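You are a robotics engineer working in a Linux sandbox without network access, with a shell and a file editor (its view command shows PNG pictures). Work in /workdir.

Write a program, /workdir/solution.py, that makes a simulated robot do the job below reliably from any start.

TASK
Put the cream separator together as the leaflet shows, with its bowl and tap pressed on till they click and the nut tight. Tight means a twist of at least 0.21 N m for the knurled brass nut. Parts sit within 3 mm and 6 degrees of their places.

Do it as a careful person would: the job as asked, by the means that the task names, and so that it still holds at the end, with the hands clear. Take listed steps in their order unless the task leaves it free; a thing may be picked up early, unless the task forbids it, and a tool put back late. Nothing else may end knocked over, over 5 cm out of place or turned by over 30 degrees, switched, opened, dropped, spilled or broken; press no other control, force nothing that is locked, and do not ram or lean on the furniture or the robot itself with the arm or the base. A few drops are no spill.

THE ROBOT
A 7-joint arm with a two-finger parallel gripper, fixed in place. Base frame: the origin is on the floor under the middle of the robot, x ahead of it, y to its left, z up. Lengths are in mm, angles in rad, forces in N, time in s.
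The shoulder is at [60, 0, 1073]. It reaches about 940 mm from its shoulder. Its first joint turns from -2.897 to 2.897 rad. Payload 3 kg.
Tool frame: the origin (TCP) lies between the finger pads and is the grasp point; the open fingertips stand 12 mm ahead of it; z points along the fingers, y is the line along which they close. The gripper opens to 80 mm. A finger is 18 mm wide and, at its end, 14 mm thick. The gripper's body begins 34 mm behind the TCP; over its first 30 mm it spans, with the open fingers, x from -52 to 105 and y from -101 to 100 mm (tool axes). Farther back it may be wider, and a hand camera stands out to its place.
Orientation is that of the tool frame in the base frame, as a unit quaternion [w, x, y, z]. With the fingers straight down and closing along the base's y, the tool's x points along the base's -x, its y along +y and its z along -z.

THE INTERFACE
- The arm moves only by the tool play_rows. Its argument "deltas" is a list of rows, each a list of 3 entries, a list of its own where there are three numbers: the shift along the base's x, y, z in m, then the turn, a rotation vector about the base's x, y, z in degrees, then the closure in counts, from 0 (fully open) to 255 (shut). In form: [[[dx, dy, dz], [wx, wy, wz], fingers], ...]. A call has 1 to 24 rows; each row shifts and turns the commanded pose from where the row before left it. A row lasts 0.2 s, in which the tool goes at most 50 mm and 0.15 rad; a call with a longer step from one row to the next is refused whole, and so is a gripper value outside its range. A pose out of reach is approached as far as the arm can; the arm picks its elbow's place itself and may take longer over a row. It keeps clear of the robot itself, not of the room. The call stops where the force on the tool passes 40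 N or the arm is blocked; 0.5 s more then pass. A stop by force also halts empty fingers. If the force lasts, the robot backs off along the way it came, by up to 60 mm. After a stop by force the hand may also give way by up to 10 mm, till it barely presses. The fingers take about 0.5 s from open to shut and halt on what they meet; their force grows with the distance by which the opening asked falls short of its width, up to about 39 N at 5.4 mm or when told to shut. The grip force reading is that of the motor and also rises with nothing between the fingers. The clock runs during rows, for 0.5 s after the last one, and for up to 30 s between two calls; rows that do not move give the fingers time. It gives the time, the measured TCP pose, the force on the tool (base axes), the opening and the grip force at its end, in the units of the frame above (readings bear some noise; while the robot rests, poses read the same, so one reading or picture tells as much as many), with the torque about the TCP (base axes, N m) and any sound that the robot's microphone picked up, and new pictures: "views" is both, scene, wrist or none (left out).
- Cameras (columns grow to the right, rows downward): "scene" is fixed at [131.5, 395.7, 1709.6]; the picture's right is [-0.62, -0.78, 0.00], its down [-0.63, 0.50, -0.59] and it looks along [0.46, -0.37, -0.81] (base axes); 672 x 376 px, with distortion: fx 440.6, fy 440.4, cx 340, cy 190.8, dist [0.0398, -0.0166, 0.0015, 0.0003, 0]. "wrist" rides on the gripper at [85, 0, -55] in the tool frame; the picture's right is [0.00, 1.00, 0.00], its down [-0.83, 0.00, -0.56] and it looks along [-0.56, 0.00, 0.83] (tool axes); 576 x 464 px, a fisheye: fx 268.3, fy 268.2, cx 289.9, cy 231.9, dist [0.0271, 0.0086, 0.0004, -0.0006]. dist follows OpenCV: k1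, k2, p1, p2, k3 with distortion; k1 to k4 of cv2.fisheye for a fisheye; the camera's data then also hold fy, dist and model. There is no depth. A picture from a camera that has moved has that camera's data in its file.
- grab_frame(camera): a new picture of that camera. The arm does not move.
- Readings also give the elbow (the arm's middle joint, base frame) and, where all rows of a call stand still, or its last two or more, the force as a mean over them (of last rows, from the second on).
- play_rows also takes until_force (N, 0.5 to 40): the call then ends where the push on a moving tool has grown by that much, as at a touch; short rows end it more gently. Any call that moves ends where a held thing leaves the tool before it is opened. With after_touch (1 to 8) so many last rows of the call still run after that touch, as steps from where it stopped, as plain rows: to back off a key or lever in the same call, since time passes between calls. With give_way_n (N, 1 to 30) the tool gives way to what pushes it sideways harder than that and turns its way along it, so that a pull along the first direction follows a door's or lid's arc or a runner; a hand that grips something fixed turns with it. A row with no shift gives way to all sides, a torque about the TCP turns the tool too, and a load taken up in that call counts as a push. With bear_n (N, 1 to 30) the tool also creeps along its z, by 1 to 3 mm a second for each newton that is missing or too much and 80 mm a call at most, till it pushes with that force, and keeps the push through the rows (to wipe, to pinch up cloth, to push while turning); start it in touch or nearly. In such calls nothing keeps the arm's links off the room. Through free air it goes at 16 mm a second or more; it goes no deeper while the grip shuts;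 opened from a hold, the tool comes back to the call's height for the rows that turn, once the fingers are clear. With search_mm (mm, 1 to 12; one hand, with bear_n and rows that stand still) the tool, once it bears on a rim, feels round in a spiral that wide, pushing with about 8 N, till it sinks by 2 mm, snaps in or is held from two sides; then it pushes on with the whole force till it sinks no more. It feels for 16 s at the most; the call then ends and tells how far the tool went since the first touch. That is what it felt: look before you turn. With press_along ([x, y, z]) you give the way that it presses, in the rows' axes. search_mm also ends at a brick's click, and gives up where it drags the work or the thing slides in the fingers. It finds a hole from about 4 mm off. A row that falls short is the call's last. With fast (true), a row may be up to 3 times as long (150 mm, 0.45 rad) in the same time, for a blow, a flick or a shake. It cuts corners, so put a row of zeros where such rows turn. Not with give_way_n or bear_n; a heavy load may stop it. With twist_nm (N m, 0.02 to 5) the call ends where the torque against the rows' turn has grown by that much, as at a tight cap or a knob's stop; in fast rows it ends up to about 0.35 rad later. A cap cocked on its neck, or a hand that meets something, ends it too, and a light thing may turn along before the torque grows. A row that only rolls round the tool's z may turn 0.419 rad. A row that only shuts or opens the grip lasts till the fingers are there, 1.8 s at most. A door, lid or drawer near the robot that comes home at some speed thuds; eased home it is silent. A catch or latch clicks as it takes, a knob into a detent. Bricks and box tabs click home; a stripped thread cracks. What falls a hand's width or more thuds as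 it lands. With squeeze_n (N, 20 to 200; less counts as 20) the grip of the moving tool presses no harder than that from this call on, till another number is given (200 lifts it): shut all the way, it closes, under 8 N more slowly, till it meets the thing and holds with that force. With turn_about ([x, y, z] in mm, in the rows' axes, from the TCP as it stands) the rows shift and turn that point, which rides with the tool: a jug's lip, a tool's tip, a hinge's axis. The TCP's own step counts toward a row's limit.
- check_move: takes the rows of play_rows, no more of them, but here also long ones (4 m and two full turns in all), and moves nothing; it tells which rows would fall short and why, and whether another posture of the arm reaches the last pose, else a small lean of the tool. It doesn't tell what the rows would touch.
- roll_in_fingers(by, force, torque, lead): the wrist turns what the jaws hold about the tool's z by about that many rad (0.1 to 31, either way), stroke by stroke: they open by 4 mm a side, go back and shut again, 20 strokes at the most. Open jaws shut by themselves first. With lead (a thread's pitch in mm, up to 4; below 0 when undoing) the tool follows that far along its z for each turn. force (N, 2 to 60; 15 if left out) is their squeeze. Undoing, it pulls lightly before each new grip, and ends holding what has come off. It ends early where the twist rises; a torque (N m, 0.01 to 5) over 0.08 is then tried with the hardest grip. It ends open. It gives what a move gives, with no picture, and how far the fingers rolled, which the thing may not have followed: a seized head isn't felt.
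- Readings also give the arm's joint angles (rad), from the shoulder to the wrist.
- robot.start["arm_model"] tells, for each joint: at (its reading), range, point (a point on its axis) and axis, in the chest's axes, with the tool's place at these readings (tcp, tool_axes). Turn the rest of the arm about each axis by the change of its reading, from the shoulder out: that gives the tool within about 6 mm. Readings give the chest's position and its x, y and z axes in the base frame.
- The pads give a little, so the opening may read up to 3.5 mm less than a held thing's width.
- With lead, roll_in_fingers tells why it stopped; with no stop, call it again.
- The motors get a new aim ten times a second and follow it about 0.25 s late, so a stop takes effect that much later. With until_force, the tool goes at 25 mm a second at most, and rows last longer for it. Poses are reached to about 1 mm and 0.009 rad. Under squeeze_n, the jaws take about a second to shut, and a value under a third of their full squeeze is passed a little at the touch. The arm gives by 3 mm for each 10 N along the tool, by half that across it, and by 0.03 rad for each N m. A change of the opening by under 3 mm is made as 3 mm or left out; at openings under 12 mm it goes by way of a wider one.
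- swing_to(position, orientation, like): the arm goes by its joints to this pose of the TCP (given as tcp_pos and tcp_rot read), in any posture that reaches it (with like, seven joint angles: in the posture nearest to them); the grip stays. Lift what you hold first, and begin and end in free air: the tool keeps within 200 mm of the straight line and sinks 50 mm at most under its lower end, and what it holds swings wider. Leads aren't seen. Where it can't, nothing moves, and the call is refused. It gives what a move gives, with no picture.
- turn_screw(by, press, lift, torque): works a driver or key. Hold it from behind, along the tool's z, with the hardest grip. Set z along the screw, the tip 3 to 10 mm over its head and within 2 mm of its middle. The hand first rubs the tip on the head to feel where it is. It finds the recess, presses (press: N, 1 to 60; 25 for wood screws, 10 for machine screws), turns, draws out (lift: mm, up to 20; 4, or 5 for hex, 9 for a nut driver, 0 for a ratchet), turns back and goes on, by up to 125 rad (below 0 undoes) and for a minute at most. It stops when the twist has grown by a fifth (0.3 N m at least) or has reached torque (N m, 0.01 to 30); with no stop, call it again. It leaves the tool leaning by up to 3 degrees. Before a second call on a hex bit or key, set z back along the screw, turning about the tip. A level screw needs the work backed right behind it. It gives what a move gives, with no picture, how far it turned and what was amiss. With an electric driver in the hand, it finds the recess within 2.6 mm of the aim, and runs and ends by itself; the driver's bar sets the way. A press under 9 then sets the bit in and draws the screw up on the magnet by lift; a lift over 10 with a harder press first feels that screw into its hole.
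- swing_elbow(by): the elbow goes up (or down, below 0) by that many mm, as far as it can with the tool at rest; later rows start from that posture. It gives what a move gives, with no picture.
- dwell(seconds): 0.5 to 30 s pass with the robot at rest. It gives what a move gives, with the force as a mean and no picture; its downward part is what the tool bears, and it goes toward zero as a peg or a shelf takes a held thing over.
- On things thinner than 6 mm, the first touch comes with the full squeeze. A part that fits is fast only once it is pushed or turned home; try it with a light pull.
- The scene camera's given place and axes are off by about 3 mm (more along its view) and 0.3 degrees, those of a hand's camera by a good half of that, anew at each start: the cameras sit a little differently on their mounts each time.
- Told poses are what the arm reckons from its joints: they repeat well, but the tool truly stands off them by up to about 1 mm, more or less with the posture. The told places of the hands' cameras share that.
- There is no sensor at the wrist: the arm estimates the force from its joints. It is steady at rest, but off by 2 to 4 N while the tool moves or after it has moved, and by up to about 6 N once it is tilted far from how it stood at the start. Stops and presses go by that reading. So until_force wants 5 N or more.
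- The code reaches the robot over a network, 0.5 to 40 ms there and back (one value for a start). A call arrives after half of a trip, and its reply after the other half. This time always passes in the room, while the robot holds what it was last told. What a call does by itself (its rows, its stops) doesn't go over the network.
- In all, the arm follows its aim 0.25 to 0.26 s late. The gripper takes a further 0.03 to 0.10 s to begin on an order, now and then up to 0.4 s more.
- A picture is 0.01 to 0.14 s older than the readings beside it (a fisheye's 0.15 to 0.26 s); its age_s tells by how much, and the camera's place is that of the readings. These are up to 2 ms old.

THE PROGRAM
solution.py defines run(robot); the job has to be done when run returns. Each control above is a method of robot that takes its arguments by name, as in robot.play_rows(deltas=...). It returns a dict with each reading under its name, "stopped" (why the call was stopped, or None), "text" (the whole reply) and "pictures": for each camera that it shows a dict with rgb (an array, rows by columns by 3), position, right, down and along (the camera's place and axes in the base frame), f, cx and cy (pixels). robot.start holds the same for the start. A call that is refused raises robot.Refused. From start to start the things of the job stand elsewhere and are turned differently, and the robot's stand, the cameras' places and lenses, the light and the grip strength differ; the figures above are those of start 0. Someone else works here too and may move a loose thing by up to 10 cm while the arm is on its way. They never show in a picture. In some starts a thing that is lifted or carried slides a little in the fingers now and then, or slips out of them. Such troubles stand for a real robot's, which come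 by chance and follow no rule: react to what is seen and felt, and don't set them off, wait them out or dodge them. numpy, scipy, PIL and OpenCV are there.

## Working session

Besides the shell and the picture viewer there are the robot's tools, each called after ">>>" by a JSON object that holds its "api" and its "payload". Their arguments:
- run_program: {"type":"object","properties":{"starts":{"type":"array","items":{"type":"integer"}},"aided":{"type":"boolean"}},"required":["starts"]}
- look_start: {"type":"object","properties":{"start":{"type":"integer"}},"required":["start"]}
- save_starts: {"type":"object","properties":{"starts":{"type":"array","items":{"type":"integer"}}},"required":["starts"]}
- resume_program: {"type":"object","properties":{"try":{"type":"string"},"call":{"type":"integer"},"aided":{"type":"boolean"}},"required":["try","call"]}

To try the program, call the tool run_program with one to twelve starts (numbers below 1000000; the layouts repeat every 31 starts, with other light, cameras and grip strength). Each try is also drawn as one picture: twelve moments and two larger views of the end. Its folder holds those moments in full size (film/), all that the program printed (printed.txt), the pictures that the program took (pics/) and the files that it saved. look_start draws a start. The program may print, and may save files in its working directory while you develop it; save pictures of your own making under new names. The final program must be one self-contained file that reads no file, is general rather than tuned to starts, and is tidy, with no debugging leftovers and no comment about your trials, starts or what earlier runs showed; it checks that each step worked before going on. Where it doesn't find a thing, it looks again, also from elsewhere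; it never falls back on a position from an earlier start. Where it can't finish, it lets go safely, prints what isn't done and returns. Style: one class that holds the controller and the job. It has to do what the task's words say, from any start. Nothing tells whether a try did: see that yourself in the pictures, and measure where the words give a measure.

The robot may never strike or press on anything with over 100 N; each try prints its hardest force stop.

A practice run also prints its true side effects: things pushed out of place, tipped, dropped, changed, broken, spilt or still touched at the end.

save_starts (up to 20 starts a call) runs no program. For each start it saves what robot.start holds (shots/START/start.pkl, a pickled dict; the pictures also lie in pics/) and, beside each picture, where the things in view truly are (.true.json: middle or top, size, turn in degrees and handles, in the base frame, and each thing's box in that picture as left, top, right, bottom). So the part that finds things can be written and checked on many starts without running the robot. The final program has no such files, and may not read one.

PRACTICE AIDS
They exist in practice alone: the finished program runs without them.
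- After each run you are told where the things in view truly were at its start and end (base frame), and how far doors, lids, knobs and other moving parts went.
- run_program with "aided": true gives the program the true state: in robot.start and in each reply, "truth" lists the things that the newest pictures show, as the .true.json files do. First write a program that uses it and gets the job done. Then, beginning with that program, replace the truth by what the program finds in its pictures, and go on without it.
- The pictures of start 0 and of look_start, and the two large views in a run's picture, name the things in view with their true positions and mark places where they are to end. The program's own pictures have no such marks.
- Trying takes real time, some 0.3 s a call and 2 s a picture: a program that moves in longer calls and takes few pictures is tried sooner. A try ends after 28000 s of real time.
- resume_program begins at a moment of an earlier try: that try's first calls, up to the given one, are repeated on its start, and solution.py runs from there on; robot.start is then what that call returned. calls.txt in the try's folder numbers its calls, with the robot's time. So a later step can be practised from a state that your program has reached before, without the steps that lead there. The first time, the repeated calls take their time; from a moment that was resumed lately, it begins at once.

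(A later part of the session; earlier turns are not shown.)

View /workdir/tmp/a.png

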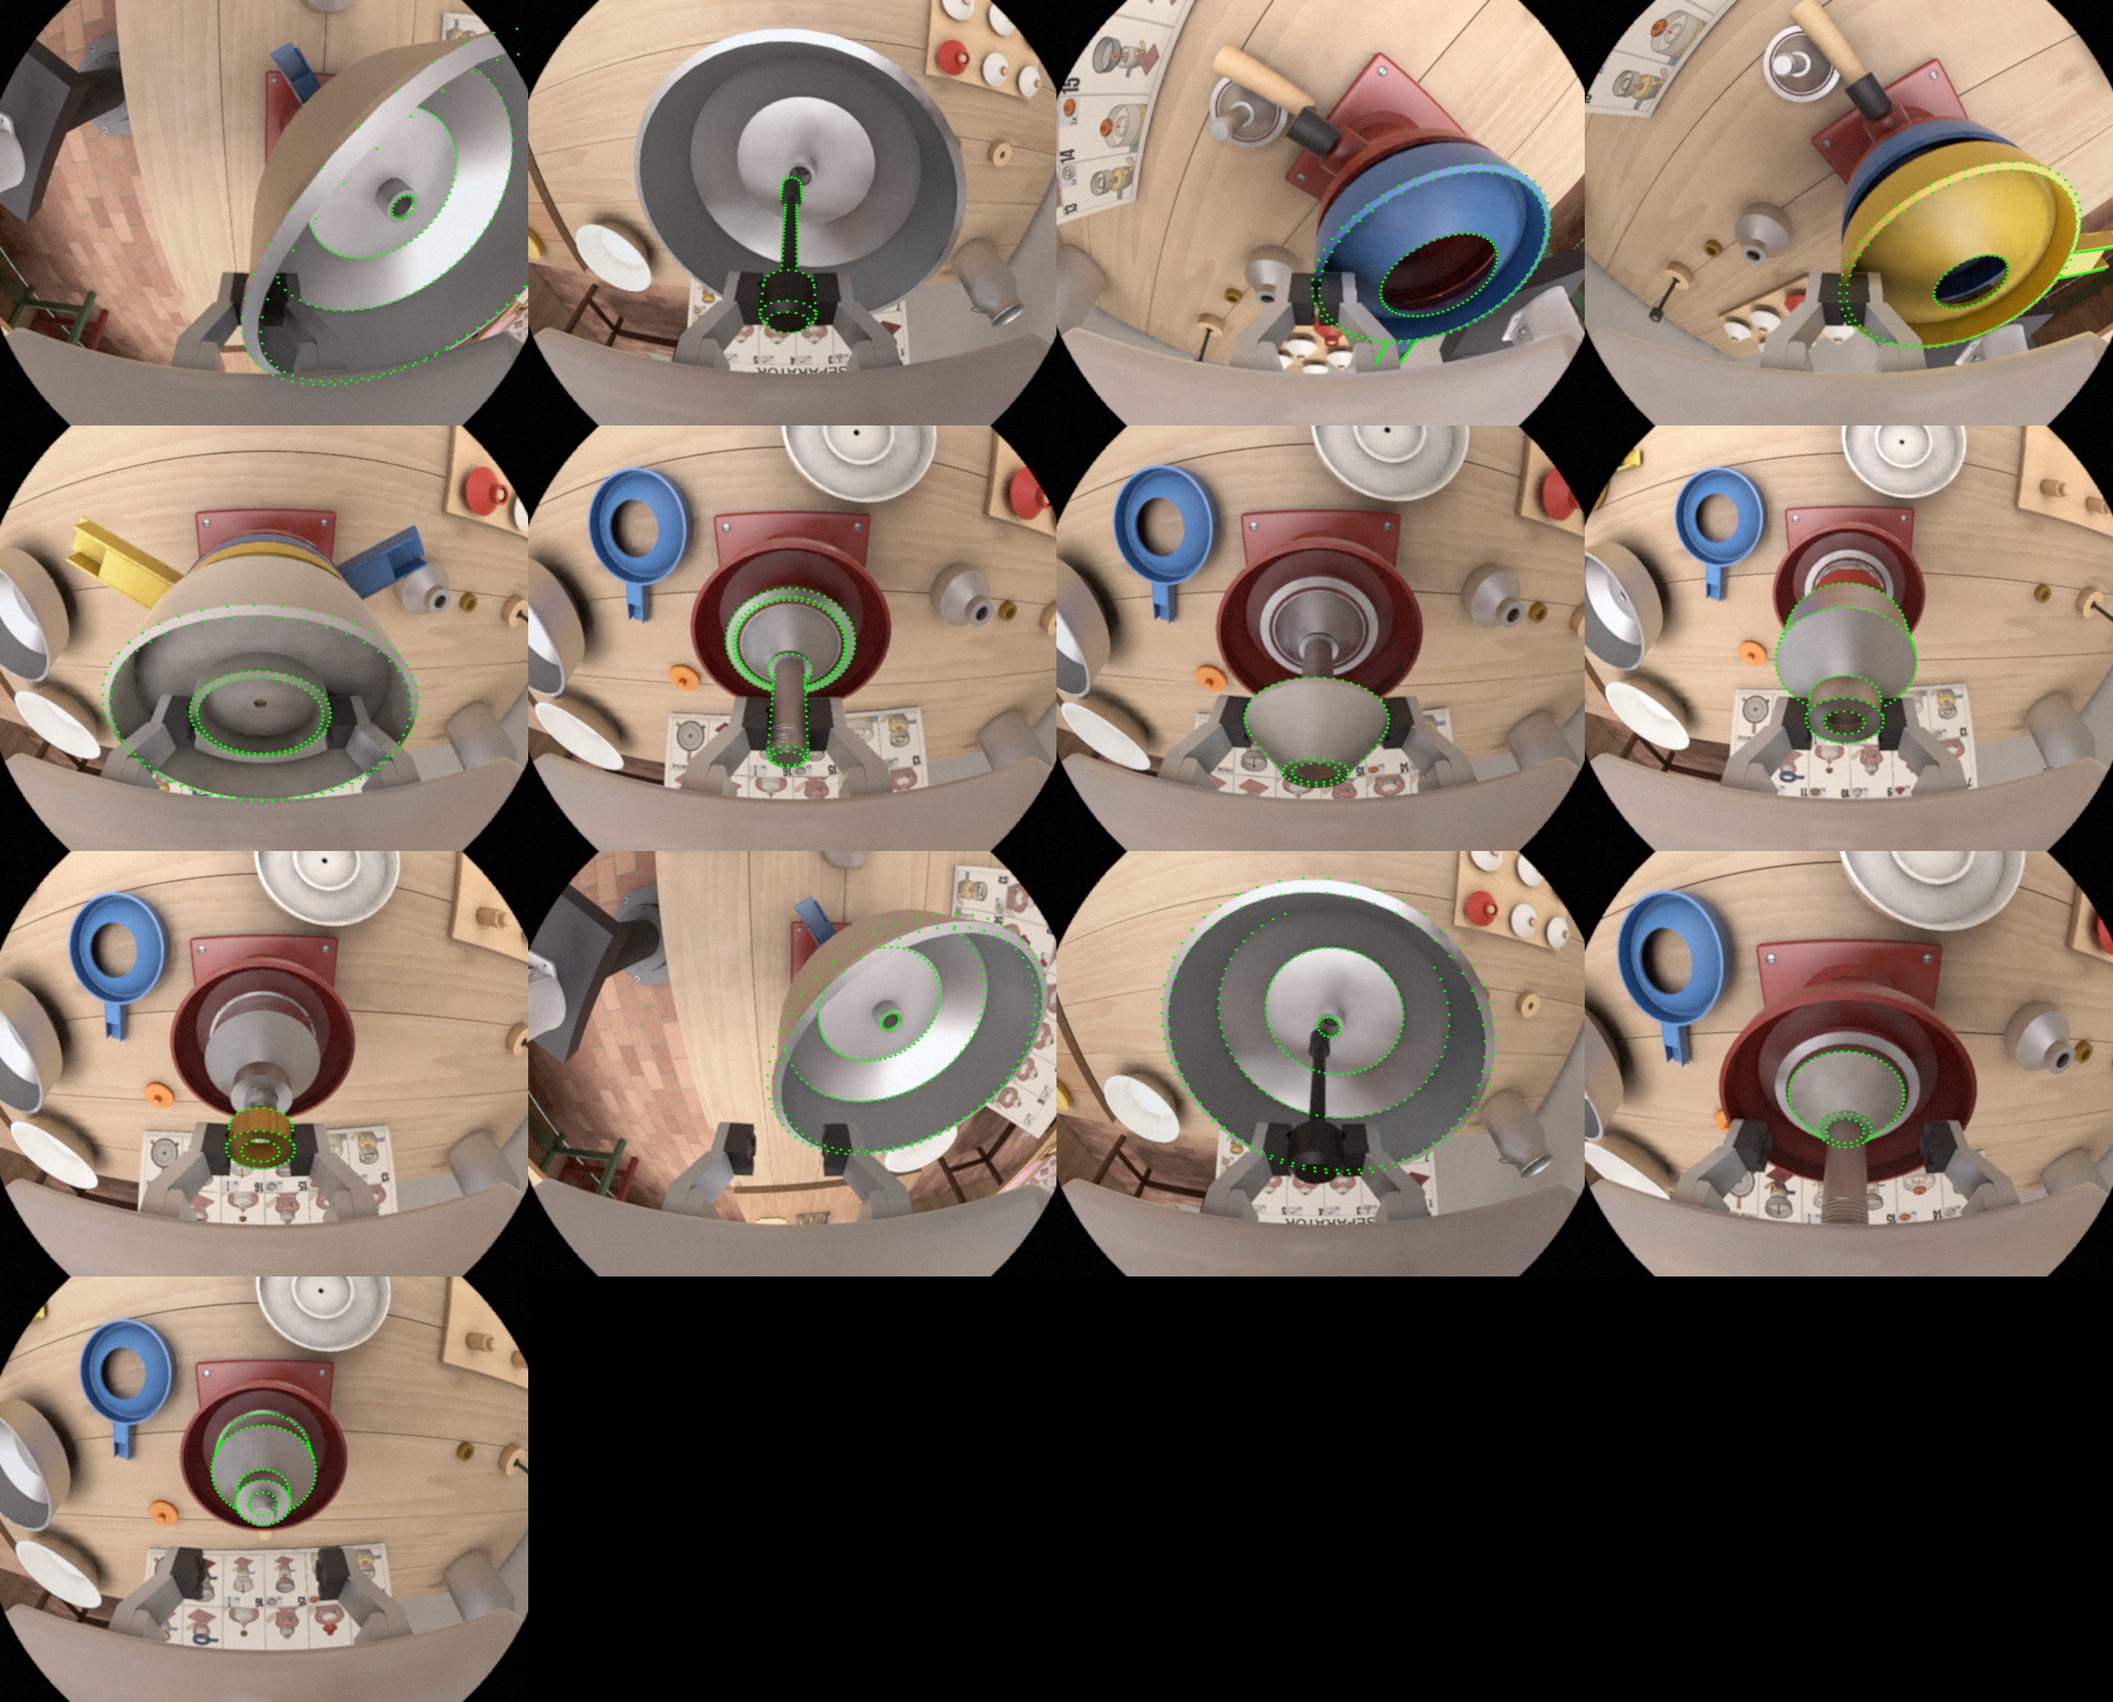

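```bash
cd /workdir; ls; ls src; cat src/a_head.py src/b_shapes.py
```

```text
cal19.py
cal8.py
cal8b.py
cal8c.py
cal8d.py
col.py
dev.py
explore_base.py
geo.py
ikt.py
kin0.py
lay.py
lg.py
lib0.py
pics
runs
sep0.py
shots
solution.py
src
start0
t_cal.py
t_close.py
t_det.py
t_hand.py
t_n.py
t_ring.py
t_tap.py
t_top.py
t_top2.py
tmp
tools_leaf.py
tools_m.py
tools_t.py
tools_v.py
a_head.py
b_shapes.py
c_vision.py
"""Puts the cream separator together.

The hand camera is calibrated on the stand, and all parts are found by matching their
known shapes to the pictures. Each part is then looked at from close by, picked up with
a grasp that keeps the whole arm clear, measured in the fingers, set down by touch and
checked in a picture. Lengths are in mm and forces in N; tool angles are in degrees.
"""
from types import SimpleNamespace

import cv2
import numpy as np
from scipy.spatial.transform import Rotation

TABLE = 740.0
UP = np.array([0.0, 0.0, 1.0])


# ---------------------------------------------------------------- geometry

def unit(v):
    return v / (np.linalg.norm(v, axis=-1, keepdims=True) + 1e-12)


def heading(degrees):
    a = np.radians(degrees)
    return np.stack([np.cos(a), np.sin(a), 0 * a], -1)


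def wrap(degrees):
    return (degrees + 180) % 360 - 180


def frame(position, yaw=0.0):
    """The 4 x 4 pose of something that stands upright."""
    pose = np.eye(4)
    pose[:3, :3] = Rotation.from_euler("z", yaw, degrees=True).as_matrix()
    pose[:3, 3] = position
    return pose


def placed(pose, points):
    return points @ pose[:3, :3].T + pose[:3, 3]


def yaw_of(pose):
    return np.degrees(np.arctan2(pose[1, 0], pose[0, 0]))


def tilt_of(pose):
    return np.degrees(np.arccos(np.clip(pose[2, 2], -1, 1)))


def circle(r, z, count):
    return r * heading(np.arange(count) * 360 / count) + z * UP


# ---------------------------------------------------------------- shapes

# Hues as log(R/G) and log(G/B), less those of the table's wood, and how far they may be off.
HUES = {
    "wood": (0.0, 0.0, 0.09), "plain": (-0.14, -0.15, 0.1), "red": (0.75, 0.0, 0.35),
    "blue": (-0.62, -0.6, 0.35), "yellow": (0.02, 0.75, 0.35), "orange": (0.38, 0.4, 0.22),
    "brass": (0.07, 0.4, 0.25), "black": (-0.08, -0.1, 0.2),
}


def shape(hue, body, rings, patches, sides=(), lines=(), spots=(), stands_at=0.0, sunk=-1.0):
    """A solid of revolution about z, with (r, z) counted from the middle of its foot.

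    body is its section, rings are the circles that show as edges, patches the circles
    that show its hue and sides the stretches of the section that give an outline.
    lines and spots are the straight edges and coloured points of what isn't round.
    A part waits stands_at above the table, hidden in a holder up to sunk.
    """
    section = np.zeros((640, 320), np.uint8)
    if body:
        cv2.fillPoly(section, [np.round(2 * np.array(body)).astype(np.int32)], 1)
    return SimpleNamespace(
        hue=hue, body=body, section=section, rings=rings, sides=sides, lines=np.array(lines, float),
        spots=np.vstack([circle(r, z, 6) for r, z in patches] + list(spots)), stands_at=stands_at, sunk=sunk,
        radius=max((r for r, _ in body), default=0), height=max((z for _, z in body), default=0))


def outline(*corners):
    return [(corners[i - 1], corners[i]) for i in range(len(corners))]


def spout_shape(hue, hole, length):
    return shape(
        hue, [(hole, 22), (56, 8), (56, 0), (60, 6), (60, 26), (57, 26), (57, 11), (hole, 24.5)],
        [(60, 25.7), (57, 25.6), (hole + 0.5, 24.3)], [(48, 15), (hole + 6, 22)],
        lines=[[(66, y, 20), (length - 4, y, 20)] for y in (-10.5, 10.5)],
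        spots=[(x, y, 15) for x in (80, 95, 110) for y in (-7, 7)])


SHAPES = {
    "leaflet": shape(
        "plain", [], [], [], lines=outline((0, -207, 2), (0, 207, 2), (138, 207, 270), (138, -207, 270)),
        spots=[(138 * t, y, 270 * t) for t in (0.03, 0.3, 0.6, 0.97) for y in np.linspace(-200, 200, 7)]),
    "can": shape(
        "plain", [(0, 0), (62, 0), (62, 150), (40, 185), (45, 215), (0, 215)], [(62, 0), (45, 215)],
        [(45, 170), (20, 215)], sides=[[(62, 10), (62, 140)], [(60, 153), (42, 182)]]),
    "stand": shape(
        "red", [(0, 0), (44, 0), (32, 60), (50, 96), (60, 127), (57, 127), (49.5, 99.5), (0, 99.5)],
        [(60, 127), (57.1, 127.2), (49.3, 99.2)], [(58.5, 127), (35, 99.5), (38, 70), (55, 6)],
        lines=outline((65, 75, 4), (-65, 75, 4), (-65, -75, 4), (65, -75, 4))
        + [[(100, y, 23), (165, y, 23)] for y in (-11, 11)]),
    "base": shape(
        "plain", [(0, 0), (37, 0), (37, 6), (30, 7), (11, 24.5), (7.5, 25), (7.5, 72.5), (6.3, 74), (0, 74)],
        [(37, 5.8), (32.7, 6.3), (31, 6.7), (11, 24.5), (7.5, 72.5), (6.3, 74)], [(35, 6), (26, 11), (16, 20), (3, 74)],
        sides=[[(7.5, 28), (7.5, 70)]]),
    "white disc": shape(
        "plain", [(0, 0), (29, 0), (29, 2), (11.5, 21), (0, 21)],
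        [(29, 1.3), (11.5, 21), (8.3, 21)], [(26, 5), (20, 12), (14, 18)],
        sides=[[(27, 4.2), (13, 19.4)]], stands_at=29),
    "red disc": shape(
        "red", [(0, 0), (29, 0), (29, 2), (11.5, 20), (11.5, 30), (0, 30)],
        [(29, 1.3), (11.5, 30), (8.3, 30)], [(26, 5), (20, 12), (14, 18)],
        sides=[[(27, 4.2), (13, 19.4)]], stands_at=29),
    "hood": shape(
        "plain", [(0, 0), (35, 0), (35, 26.6), (15.5, 46), (15.5, 58), (0, 58)],
        [(35, 0), (35, 26.6), (15.5, 46), (15.5, 58), (8, 58)], [(30, 31), (21, 40), (12, 58)],
        sides=[[(35, 2), (35, 25)], [(15.5, 48), (15.5, 56)]]),
    "nut": shape(
        "brass", [(0, 0), (14, 0), (14, 12), (0, 12)],
        [(14, 0), (14, 12), (7.8, 12)], [(11, 12)], sides=[[(14, 2), (14, 10)]]),
    "blue spout": spout_shape("blue", 29, 117),
    "yellow spout": spout_shape("yellow", 18, 130),
    "chamber": shape(
        "plain", [(0, 0), (56, 0), (60, 6), (60, 46), (57, 46), (57, 22), (29, 22), (29, 32.4), (26, 32.4), (26, 22), (0, 22)],
        [(60, 46), (57, 46), (29, 32.4), (26, 32.4)], [(58.5, 46), (43, 22), (15, 22)]),
    "float": shape(
        "orange", [(0, 0), (24, 0), (24, 7.2), (6, 9.5), (6, 21), (0, 22)],
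        [(23.8, 1), (23.8, 7.2), (6, 20)], [(20, 8), (11, 9)]),
    "tank": shape(
        "plain", [(0, 0), (58, 0), (60, 8), (92, 37), (98, 91), (94, 91), (88.4, 38), (58, 9.8), (10.5, 9.8), (10.5, 25.7), (0, 25.7)],
        [(100, 91), (94, 91), (88.4, 37.7), (58.2, 9.8), (8.4, 25.7)], [(96, 91), (73, 25), (35, 11)]),
    "tap": shape(
        "black", [(0, 0), (6.8, 0), (6.8, 21), (3.5, 22), (3.5, 89), (11, 90), (11, 105), (8, 108), (0, 108)],
        [(6.8, 1), (10.8, 90), (10.8, 104.7), (8, 107.7)], [(4, 108), (8, 96), (0, 70), (0, 45)],
        sides=[[(6.8, 3), (6.8, 20)], [(3.5, 26), (3.5, 84)], [(10.8, 91), (10.8, 103)]], sunk=22),
}
```

```bash
cd /workdir; cat src/c_vision.py
```

```text
# ---------------------------------------------------------------- pictures

def project(view, points):
    offsets = (points - view.position).astype(np.float32)
    x, y, z = (view.axes.astype(np.float32) @ offsets.reshape(-1, 3).T).reshape(3, *offsets.shape[:-1])
    k = view.dist
    if view.fisheye:
        r = np.sqrt(x * x + y * y) + 1e-6
        angle = np.arctan2(r, z)
        s = angle * angle
        scale = angle * (1 + s * (k[0] + s * (k[1] + s * (k[2] + s * k[3])))) / r
        u, v = x * scale, y * scale
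    else:
        x, y = (np.clip(c / np.maximum(z, 1), -1.2, 1.2) for c in (x, y))
        s = x * x + y * y
        scale = 1 + s * (k[0] + s * (k[1] + s * k[4]))
        u = x * scale + 2 * k[2] * x * y + k[3] * (s + 2 * x * x)
        v = y * scale + k[2] * (s + 2 * y * y) + 2 * k[3] * x * y
    return np.stack([u * view.fx + view.cx, v * view.fy + view.cy], -1)


def sample(image, pixels, method=cv2.INTER_LINEAR):
    flat = pixels.reshape(-1, 2).astype(np.float32)
    padded = np.pad(flat, ((0, 1024 - len(flat) % 1024), (0, 0))).reshape(-1, 1024, 2)
    values = cv2.remap(image, padded, None, method).reshape(-1, *image.shape[2:])
    return values[:len(flat)].reshape(pixels.shape[:-1] + image.shape[2:])


def make_view(picture):
    """A picture with its camera, its colour gradients and its hues."""
    rgb = picture["rgb"].astype(np.float32)
    smooth = cv2.GaussianBlur(rgb, (0, 0), 0.7)
    level = cv2.GaussianBlur(rgb.mean(2), (0, 0), 6)[..., None] + 15
    gx, gy = (cv2.Sobel(smooth, cv2.CV_32F, *d, ksize=1) / (2 * level) for d in ((1, 0), (0, 1)))
    xx, yy, xy = (gx * gx).sum(2), (gy * gy).sum(2), (gx * gy).sum(2)
    log = np.log(smooth + 8)
    return SimpleNamespace(
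        position=np.array(picture["position"], float),
        axes=np.array([picture["right"], picture["down"], picture["along"]], float),
        fx=float(picture["f"]), fy=float(picture["fy"]), cx=float(picture["cx"]), cy=float(picture["cy"]),
        dist=[float(k) for k in picture["dist"]], fisheye=picture["model"] == "fisheye", gx=gx, gy=gy,
        grain=np.dstack([xx - yy, 2 * xy]) / (xx + yy + 0.045 ** 2)[..., None],
        colour=np.dstack([log[..., 0] - log[..., 1], log[..., 1] - log[..., 2], log[..., 1]]),
        clear=np.ones(rgb.shape[:2], np.float32))


def remount(view, change):
    """Shifts (mm) and turns (rad) a view's camera along and about its own axes."""
    view.position = view.position + change[:3] @ view.axes
    view.axes = Rotation.from_rotvec(change[3:]).as_matrix().T @ view.axes


def mask_hand(view, tool, opening):
    """Marks the pixels that the hand or the lens's rim takes up."""
    rows, columns = np.indices(view.clear.shape)
    view.clear[np.hypot(columns - view.cx, rows - view.cy) > 1.12 * view.fx] = 0
    edge = project(view, placed(tool, np.array([(23, y, -33) for y in np.linspace(-130, 130, 27)])))
    outlines = [np.vstack([edge, [(edge[-1, 0], 999), (edge[0, 0], 999)]])]
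    for side in (-1, 1):
        for low, high in (((13, 0, 14), (-10, 0, 16)), ((-10, 4, 17), (-36, 6, 30))):
            corners = [(x, side * (opening / 2 + y), z) for z, *ys in (low, high) for y in ys for x in (-10.5, 10.5)]
            outlines.append(cv2.convexHull(project(view, placed(tool, np.array(corners))).astype(np.float32)))
    for outline in outlines:
        cv2.fillPoly(view.clear, [outline.round().astype(np.int32)], 0)


def wood_colour(view, around):
    """The table's colour: the commonest one near a place on it."""
    points = np.concatenate([circle(r, 0, 90) for r in range(90, 260, 8)]) + (*around[:2], TABLE)
    pixels = project(view, points)
    colours = sample(view.colour, pixels)[sample(view.clear, pixels) > 0.99]
    wood = np.median(colours, 0)
    for _ in range(4):
        wood = np.median(colours[np.argsort(np.abs(colours - wood) @ (1, 1, 0.15))[:len(colours) // 2]], 0)
    return wood


def likeness(view, hue, points):
    """How well the picture has that hue at these points (0 to 1), and whether it shows them."""
    pixels = project(view, points)
    colour = sample(view.colour, pixels) - view.wood
    a, b, tolerance = HUES[hue]
    like = np.clip(2 - 2 * np.hypot(colour[..., 0] - a, colour[..., 1] - b) / tolerance * 0.75, 0, 1)
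    dark = np.clip((-0.45 - colour[..., 2]) / 0.3, 0, 1)
    if hue == "black":
        like = like * dark
    shown = sample(view.clear, pixels) > 0.99
    return like * shown, shown


def in_sight(form, points, eye):
    """Which points of a shape its own body doesn't hide from the eye (all in its frame)."""
    way = points[:, None] + unit(eye - points)[:, None] * np.arange(3, 2.2 * form.radius + form.height + 4, 1.5)[:, None]
    r = np.minimum(2 * np.hypot(way[..., 0], way[..., 1]) + 1.5, 319).astype(int)
    z = np.minimum(2 * way[..., 2] + 1.5, 639).astype(int)
    return ~((z > 1) & (form.section[np.maximum(z, 0), r] > 0)).any(1)


def edge_points(form, pose, eye, spacing=3.0, above=-1.0):
    """Points on the edges that a shape shows to the eye, and the edges' directions there."""
    eye = placed(np.linalg.inv(pose), eye)
    points, tangents = [], []
    for r, z in form.rings:
        points.append(circle(r, z, int(np.clip(2 * np.pi * r / spacing, 48 / spacing, 192 / spacing))))
        tangents.append(np.cross(UP, points[-1]) / r)
    lines = list(form.lines)
    for (r0, z0), (r1, z1) in form.sides:
        cosine = (r0 + (r1 - r0) / (z1 - z0) * (eye[2] - z0)) / (np.hypot(*eye[:2]) + 1e-9)
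        if abs(cosine) < 0.9:
            for sign in (-1, 1):
                out = heading(np.degrees(np.arctan2(eye[1], eye[0]) + sign * np.arccos(cosine)))
                lines.append((r0 * out + z0 * UP, r1 * out + z1 * UP))
    for a, b in lines:
        points.append(np.linspace(a, b, int(np.clip(np.linalg.norm(b - a) / spacing, 2, 72 / spacing))))
        tangents.append(np.tile(unit(b - a), (len(points[-1]), 1)))
    points, tangents = np.concatenate(points), np.concatenate(tangents)
    keep = in_sight(form, points, eye) & (points[:, 2] >= above)
    return placed(pose, points[keep]), tangents[keep] @ pose[:3, :3].T


def edge_normals(view, points, tangents):
    pixels = project(view, points)
    along = unit(project(view, points + 0.1 * tangents) - pixels)
    return pixels, np.stack([along[..., 1], -along[..., 0]], -1)


def agreement(view, pixels, normals):
    """Near 1 where the picture has an edge with that normal, near 0 on plain ground."""
    grain = sample(view.grain, pixels)
    nx, ny = normals[..., 0], normals[..., 1]
    return grain[..., 0] * (nx * nx - ny * ny) + grain[..., 1] * 2 * nx * ny


def edge_match(view, form, pose, shifts, spacing, above):
    points, tangents = edge_points(form, pose, view.position, spacing, above)
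    pixels, normals = project(view, points + shifts[:, None]), edge_normals(view, points, tangents)[1]
    shown = sample(view.clear, pixels) > 0.99
    return (agreement(view, pixels, normals) * shown).sum(1) / np.maximum(shown.sum(1), 0.6 * len(points) + 1)


def hue_match(view, form, pose, shifts):
    like, shown = likeness(view, form.hue, placed(pose, form.spots) + shifts[:, None])
    return like.sum(1) / np.maximum(shown.sum(1), 0.6 * len(form.spots))


def rating(views, form, pose, shifts=np.zeros((1, 3)), spacing=3.0, above=-1.0):
    """How well the best two views show the shape (0 to 1), for each shift of its pose."""
    ratings = [np.maximum(edge_match(view, form, pose, shifts, spacing, above), 0)
               * np.minimum(0.1 + 1.5 * hue_match(view, form, pose, shifts), 1) for view in views]
    return np.sort(ratings, 0)[-2:].mean(0)


def best_turn(views, form, position, yaws=range(0, 360, 3)):
    return max((frame(position, yaw) for yaw in yaws), key=lambda pose: rating(views, form, pose, spacing=6)[0])


def search(views, form, tiles, count):
    """The likeliest places of a shape in 90 mm squares round these poses, as (rating, pose)."""
    cells, within = (np.stack(np.meshgrid(steps, steps, [0]), -1).reshape(-1, 3)
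                     for steps in (np.arange(-40.5, 45, 9), np.array([-3.0, 0, 3])))
    found = []
    for pose in tiles:
        hues = np.sort([hue_match(view, form, pose, cells) for view in views], 0)[-2:].mean(0)
        shifts = (cells[hues > 0.3][:, None] + within).reshape(-1, 3)
        if len(shifts):
            ratings = rating(views, form, pose, shifts, 8, form.sunk)
            for _ in range(2):
                shift = shifts[ratings.argmax()]
                found.append((ratings.max(), frame(shift) @ pose))
                ratings[np.linalg.norm(shifts - shift, axis=1) < 25] = 0
    return distinct(found, 20)[:count]


def distinct(found, apart):
    """The (rating, pose) pairs, best first, without those that lie close to a better one."""
    kept = []
    for entry in sorted(found, key=lambda entry: -entry[0]):
        if all(np.linalg.norm((entry[1] - other[1])[:2, 3]) > apart for other in kept):
            kept.append(entry)
    return kept


def fit(views, form, pose, spread, basis=None, above=-1.0, mount_spread=(0,) * 6):
    """Fits a shape to the edges in the views.

    spread says how far the pose may be off along (mm) and about (degrees) the axes of
    basis. With mount_spread the camera's seat is fitted too, and the views are corrected.
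    Returns the rating, the pose and the camera's correction.
    """
    basis = frame(pose[:3, 3]) if basis is None else basis
    axes, pivot = basis[:3, :3], basis[:3, 3]
    spread = np.r_[spread, mount_spread] * np.tile([1, 1, 1] + [np.pi / 180] * 3, 2)
    random, moved = np.random.default_rng(0), np.zeros(12)
    for reach in (30, 8, 2, 1.5, 1.5):
        offsets = np.linspace(-reach, reach, 121 if reach > 2 else 17)
        slopes, profiles = [], []
        for view in views:
            points, tangents = edge_points(form, pose, view.position, above=above)
            pixels, normals = edge_normals(view, points, tangents)
            across = pixels[:, None] + offsets[:, None] * normals[:, None]
            shown = sample(view.clear, across) > 0.99
            pull = np.stack([((project(view, points + 0.1 * e) - pixels) * normals).sum(1) for e in np.eye(3)], 1) / 0.1
            slopes.append(np.hstack([pull @ axes, np.cross(points - pivot, pull) @ axes, -pull @ view.axes.T,
                                     -np.cross(points - view.position, pull) @ view.axes.T]) * spread)
            if reach > 2:
                profiles.append(agreement(view, across, normals[:, None]) * shown)
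            else:
                gx, gy = (sample(g, across, cv2.INTER_CUBIC) for g in (view.gx, view.gy))
                strength = np.linalg.norm(gx * normals[:, None, :1] + gy * normals[:, None, 1:], axis=2)
                profiles.append(strength * shown.all(1, keepdims=True))
        slopes, profiles = np.concatenate(slopes), np.concatenate(profiles)
        if len(slopes) < 12:
            break
        step = (best_draw(slopes, profiles, reach, moved, random) if reach > 2
                else least_squares_step(slopes, profiles, offsets, moved))
        moved += step
        step = step * spread
        change = np.eye(4)
        change[:3, :3] = Rotation.from_rotvec(axes @ step[3:6]).as_matrix()
        change[:3, 3] = pivot + axes @ step[:3] - change[:3, :3] @ pivot
        pose, pivot = change @ pose, pivot + axes @ step[:3]
        for view in views:
            remount(view, step[6:])
    return rating(views, form, pose, above=above)[0], pose, (moved * spread)[6:]


def best_draw(slopes, profiles, reach, moved, random):
    """The step that brings most edge points onto edges, from ever narrower random draws."""
    skip = len(slopes) // 300 + 1
    slopes, profiles = slopes[::skip], np.pad(profiles[::skip], ((0, 0), (1, 1)))
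    width = 1.0 if reach > 10 else 0.3
    draws = np.vstack([np.zeros(12), width * random.standard_normal((2500, 12))])
    for _ in range(5):
        index = np.clip(draws @ slopes.T * (60 / reach) + 61.5, 0, 122).astype(int)
        score = profiles[np.arange(len(slopes)), index].mean(1) - 0.002 * ((draws + moved) ** 2).sum(1)
        best = draws[np.argsort(-score)[:25]]
        width *= 0.5
        draws = np.vstack([best, np.repeat(best, 30, 0) + width * random.standard_normal((750, 12))])
    return best[0]


def least_squares_step(slopes, profiles, offsets, moved):
    """The step that puts the edge points on the nearest peaks of contrast."""
    rows = np.arange(len(profiles))
    before, here, after = profiles[:, :-2], profiles[:, 1:-1], profiles[:, 2:]
    peaks = (here > before) & (here >= after) & (here > 0.02)
    i = (peaks * here * np.exp(-0.5 * (offsets[1:-1] / 1.5) ** 2)).argmax(1)
    a, b, c = before[rows, i], here[rows, i], after[rows, i]
    gaps = offsets[i + 1] + (offsets[1] - offsets[0]) * 0.5 * (a - c) / np.minimum(a - 2 * b + c, -1e-9)
    trust, step = peaks[rows, i] * np.minimum(b / 0.12, 1), np.zeros(12)
    gaps = np.where(trust > 0, gaps, 0)
    for _ in range(5):
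        weighted = slopes.T * (trust / (1 + ((gaps - slopes @ step) / 0.5) ** 2))
        step = np.linalg.solve(weighted @ slopes + np.eye(12), weighted @ gaps - moved)
    return step
```

```bash
cd /workdir; cat dev.py; cat sep0.py; cat kin0.py; cat t_cal.py; cat t_det.py
```

```text
import os;os.environ["OMP_NUM_THREADS"]=os.environ["OPENBLAS_NUM_THREADS"]="1"
import pickle,glob,time,sys
import numpy as np, cv2
src=''.join(open(f).read() for f in sorted(glob.glob('/workdir/src/[a-y]_*.py')))
exec(compile(src,'core','exec'),globals())
import lib0
from tools_v import grid
def toolpose(r):
    T=np.eye(4);q=r['tcp_rot'];T[:3,:3]=Rotation.from_quat([q[1],q[2],q[3],q[0]]).as_matrix();T[:3,3]=r['tcp_pos'];return T
def campose(p):
    T=np.eye(4);T[:3,:3]=np.array([p['right'],p['down'],p['along']]).T;T[:3,3]=p['position'];return T
def lv(path,mount=None,cam='wrist',width=80):
    r=pickle.load(open(path,'rb'));p=r['pictures'][cam];v=make_view(p);v.rgb=p['rgb'];v.width=r.get('gripper_width',width)
    if 'tcp_rot' in r: v.tool=toolpose(r)
    else:
        st=lib0.start(int(path.split('_start')[1].split('/')[0])%31);M=np.linalg.inv(toolpose(st))@campose(st['pictures']['wrist']);v.tool=campose(p)@np.linalg.inv(M)
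    v.wood=np.array([.19,.2,4.9])
    if mount is not None: remount(v,mount)
    if cam=='wrist': mask_hand(v,v.tool,v.width)
    return v
def draw(v,items=(),k=2,crop=None,mask=False,size=None):
    im=(255*(v.rgb[:,:,::-1]/255.)**.8).astype(np.uint8)
    if mask: im=(im*(0.5+0.5*v.clear[...,None])+(1-v.clear[...,None])*[0,60,0]).astype(np.uint8)
    o=np.zeros(2)
    if crop is not None:
        c=project(v,np.array(crop[0],float));h=crop[1];o=np.round(c-h);k=size/(2*h)
        im=cv2.warpAffine(im,np.array([[k,0,(0.5-o[0])*k-.5],[0,k,(0.5-o[1])*k-.5]]),(size,size),flags=cv2.INTER_CUBIC)
    else: im=cv2.resize(im,None,fx=k,fy=k,interpolation=cv2.INTER_CUBIC)
    for form,pose in items:
        P,_=edge_points(form,pose,v.position)
        for u in (project(v,P)-o+.5)*k-.5: cv2.circle(im,(int(u[0]*16),int(u[1]*16)),14,(0,255,0),-1,cv2.LINE_AA,4)
    return im
from lib0 import *
def findsep(p):
    L=np.log(p['rgb'].astype(np.float32)+8); red=np.clip((L[...,0]-L[...,1]-0.45)/0.25,0,1)*(abs(L[...,1]-L[...,2]-0.1)<0.3)
    xs=np.arange(100,900,4.);ys=np.arange(-700,800,4.);X,Y=np.meshgrid(xs,ys);S=0
    for r,z in((60,867),(40,810),(65,746)):
        uv=proj(p,np.stack([X,Y,0*X+z],-1)).astype(np.float32);m=cv2.remap(red.astype(np.float32),uv[...,0],uv[...,1],cv2.INTER_LINEAR)
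        g=np.arange(-20,21)*4.;k=(np.hypot(*np.meshgrid(g,g))<r).astype(np.float32);S=S+cv2.filter2D(m,-1,k/k.sum())/3
    S=S*(np.hypot(X-60,Y)<800);i=np.unravel_index(S.argmax(),S.shape);return X[i],Y[i],S[i]
if __name__=='__main__':
  allp={}
  for s in range(31):
    st=start(s);x,y,sc=findsep(st['pictures']['scene'])
    T=truth(s);th=[t for t in T if 'red top' in t['name']][0]['yaw']
    print(s,(x,y),round(float(sc),2),'r',round(np.hypot(x-60,y)),'b',round(np.degrees(np.arctan2(y,x-60))),th,np.round(st['tcp_pos']),np.round(st['joint angles'],1),np.round(st['pictures']['scene']['position']))
from lib0 import *
from scipy.optimize import least_squares
class Kin:
    def __init__(s,st):
        m=st['arm_model'];s.at=np.array(m['at']);s.rng=np.array(m['range']);s.c=np.array(st['chest position'])
        s.P=np.array(m['point'])+s.c;s.A=np.array(m['axis']);s.A/=np.linalg.norm(s.A,axis=1)[:,None]
        s.t=np.array(m['tcp'])+s.c;s.T=Rot.from_matrix(np.array(m['tool_axes']).T).as_matrix()
    def fk(s,q):
        R=np.eye(3);t=np.zeros(3);P=[];A=[]
        for i in range(7):
            P.append(R@s.P[i]+t);A.append(R@s.A[i])
            r=Rot.from_rotvec(s.A[i]*(q[i]-s.at[i])).as_matrix()
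            t=R@(s.P[i]-r@s.P[i])+t;R=R@r
        return R@s.t+t,R@s.T,np.array(P),np.array(A)
from dev import *
from sep0 import findsep
CR={0:(842,-100,0),1:(737,384,45),2:(631,348,45),3:(631,348,45),4:(702,348,45),5:(560,489,45),6:(642,150,0),7:(666,525,45),9:(489,560,45),10:(702,348,45),11:(701,490,45),12:(489,560,45)}
out={};ims=[]
for s,(cx,cy,th) in CR.items():
    d='runs/010_start%d/'%s;V=[lv(d+'cal_%d.pkl'%i) for i in range(5)]+[lv(d+'sur_0.pkl')]
    x,y,_=findsep(lib0.start(s)['pictures']['scene']);F=SHAPES['stand'];t=time.time()
    sc,P,_=fit(V[:1],F,frame((x,y,TABLE),th),(10,10,3,0,0,3))
    P[2,3]=TABLE
    w=wood_colour(V[5],P[:3,3])
    for v in V: v.wood=w
    rr=[(rating(V,F,frame(P[:3,3],a),spacing=6)[0],a) for a in range(0,360,3)];print('   turn',max(rr),max(r for r in rr if abs(wrap(r[1]-th))>10),[wood_colour(v,P[:3,3]).round(2) for v in V[::2]])
    sc2,P,m=fit(V,F,P,(4,4,0,0,0,2),mount_spread=(2.5,2.5,2.5,.2,.2,.2))
    sc3,P,m2=fit(V,F,P,(1,1,0,0,0,1),mount_spread=(1,1,1,.15,.15,.15));m=m+m2
    print(s,(P[:2,3]-np.array([cx,cy])+112.3*heading(np.array(th*1.))[:2]).round(1),round(yaw_of(P),2),np.round([sc,sc2,sc3],2),m[:3].round(2),np.degrees(m[3:]).round(2),m2[:3].round(2),round(time.time()-t,1))
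    out[s]=(P,m)
    if s in (0,5): ims+=[draw(V[i],[(F,P)],k=1.25,mask=True) for i in (0,3,5)]
pickle.dump(out,open('tmp/cal.pkl','wb'));grid(ims,3)
from dev import *
C=pickle.load(open('tmp/cal.pkl','rb'))
NM={'white cone disc':'white disc','red top disc':'red disc','separator bowl hood':'hood','blue skim milk spout':'blue spout','yellow cream spout':'yellow spout','white float chamber':'chamber','orange float':'float','separator milk tank':'tank','separator bowl base':'base','knurled brass nut':'nut','black milk tap':'tap'}
def tru(s):
    T={}
    for t in lib0.truth(s):
        if t['name'] in NM:
            k=NM[t['name']];c=np.array(t['centre'][:2])
            if 'spout' in k: c=c-(28.5 if 'blue' in k else 35)*heading(np.array(t['yaw']-90.))[:2]
            T.setdefault(k,[]).append(c)
    return T
if __name__=='__main__':
  for s in map(int,sys.argv[1:]):
    P,m=C[s];V=[lv('runs/010_start%d/%s.pkl'%(s,n),m) for n in ('sur_0','sur_1','sur_2','cal_0','cal_4')];w=wood_colour(V[0],P[:3,3])
    for v in V: v.wood=w
    T=tru(s);t0=time.time();line=''
    for k in NM.values():
        F=SHAPES[k];tiles=[P@frame((f,l,F.stands_at)) for f in range(-225,300,90) for l in range(-585,600,90)]
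        tiles=[frame(t[:3,3]) for t in tiles]
        R=[]
        for r,p in search(V,F,tiles,8 if k=='white disc' else 3):
            if len(F.lines): p=best_turn(V,F,p[:3,3])
            R.append(fit(V,F,p,(2,2,0,0,0,3*len(F.lines)))[:2])
        R=distinct(R,20);e=[min([np.linalg.norm(p[:2,3]-c) for c in T.get(k,[np.zeros(2)])]) for r,p in R]
        good=[(r,d) for (r,p),d in zip(R,e) if d<8];bad=[r for (r,p),d in zip(R,e) if d>=8]
        line+=' %s %s%.2f/%.2f(%.1f)'%(k[:5],'' if len(good)==len(T.get(k,[])) else '!!',min([g[0] for g in good] or [0]),max(bad or [0]),max([g[1] for g in good] or [0]))
    print(s,line,round(time.time()-t0))
```

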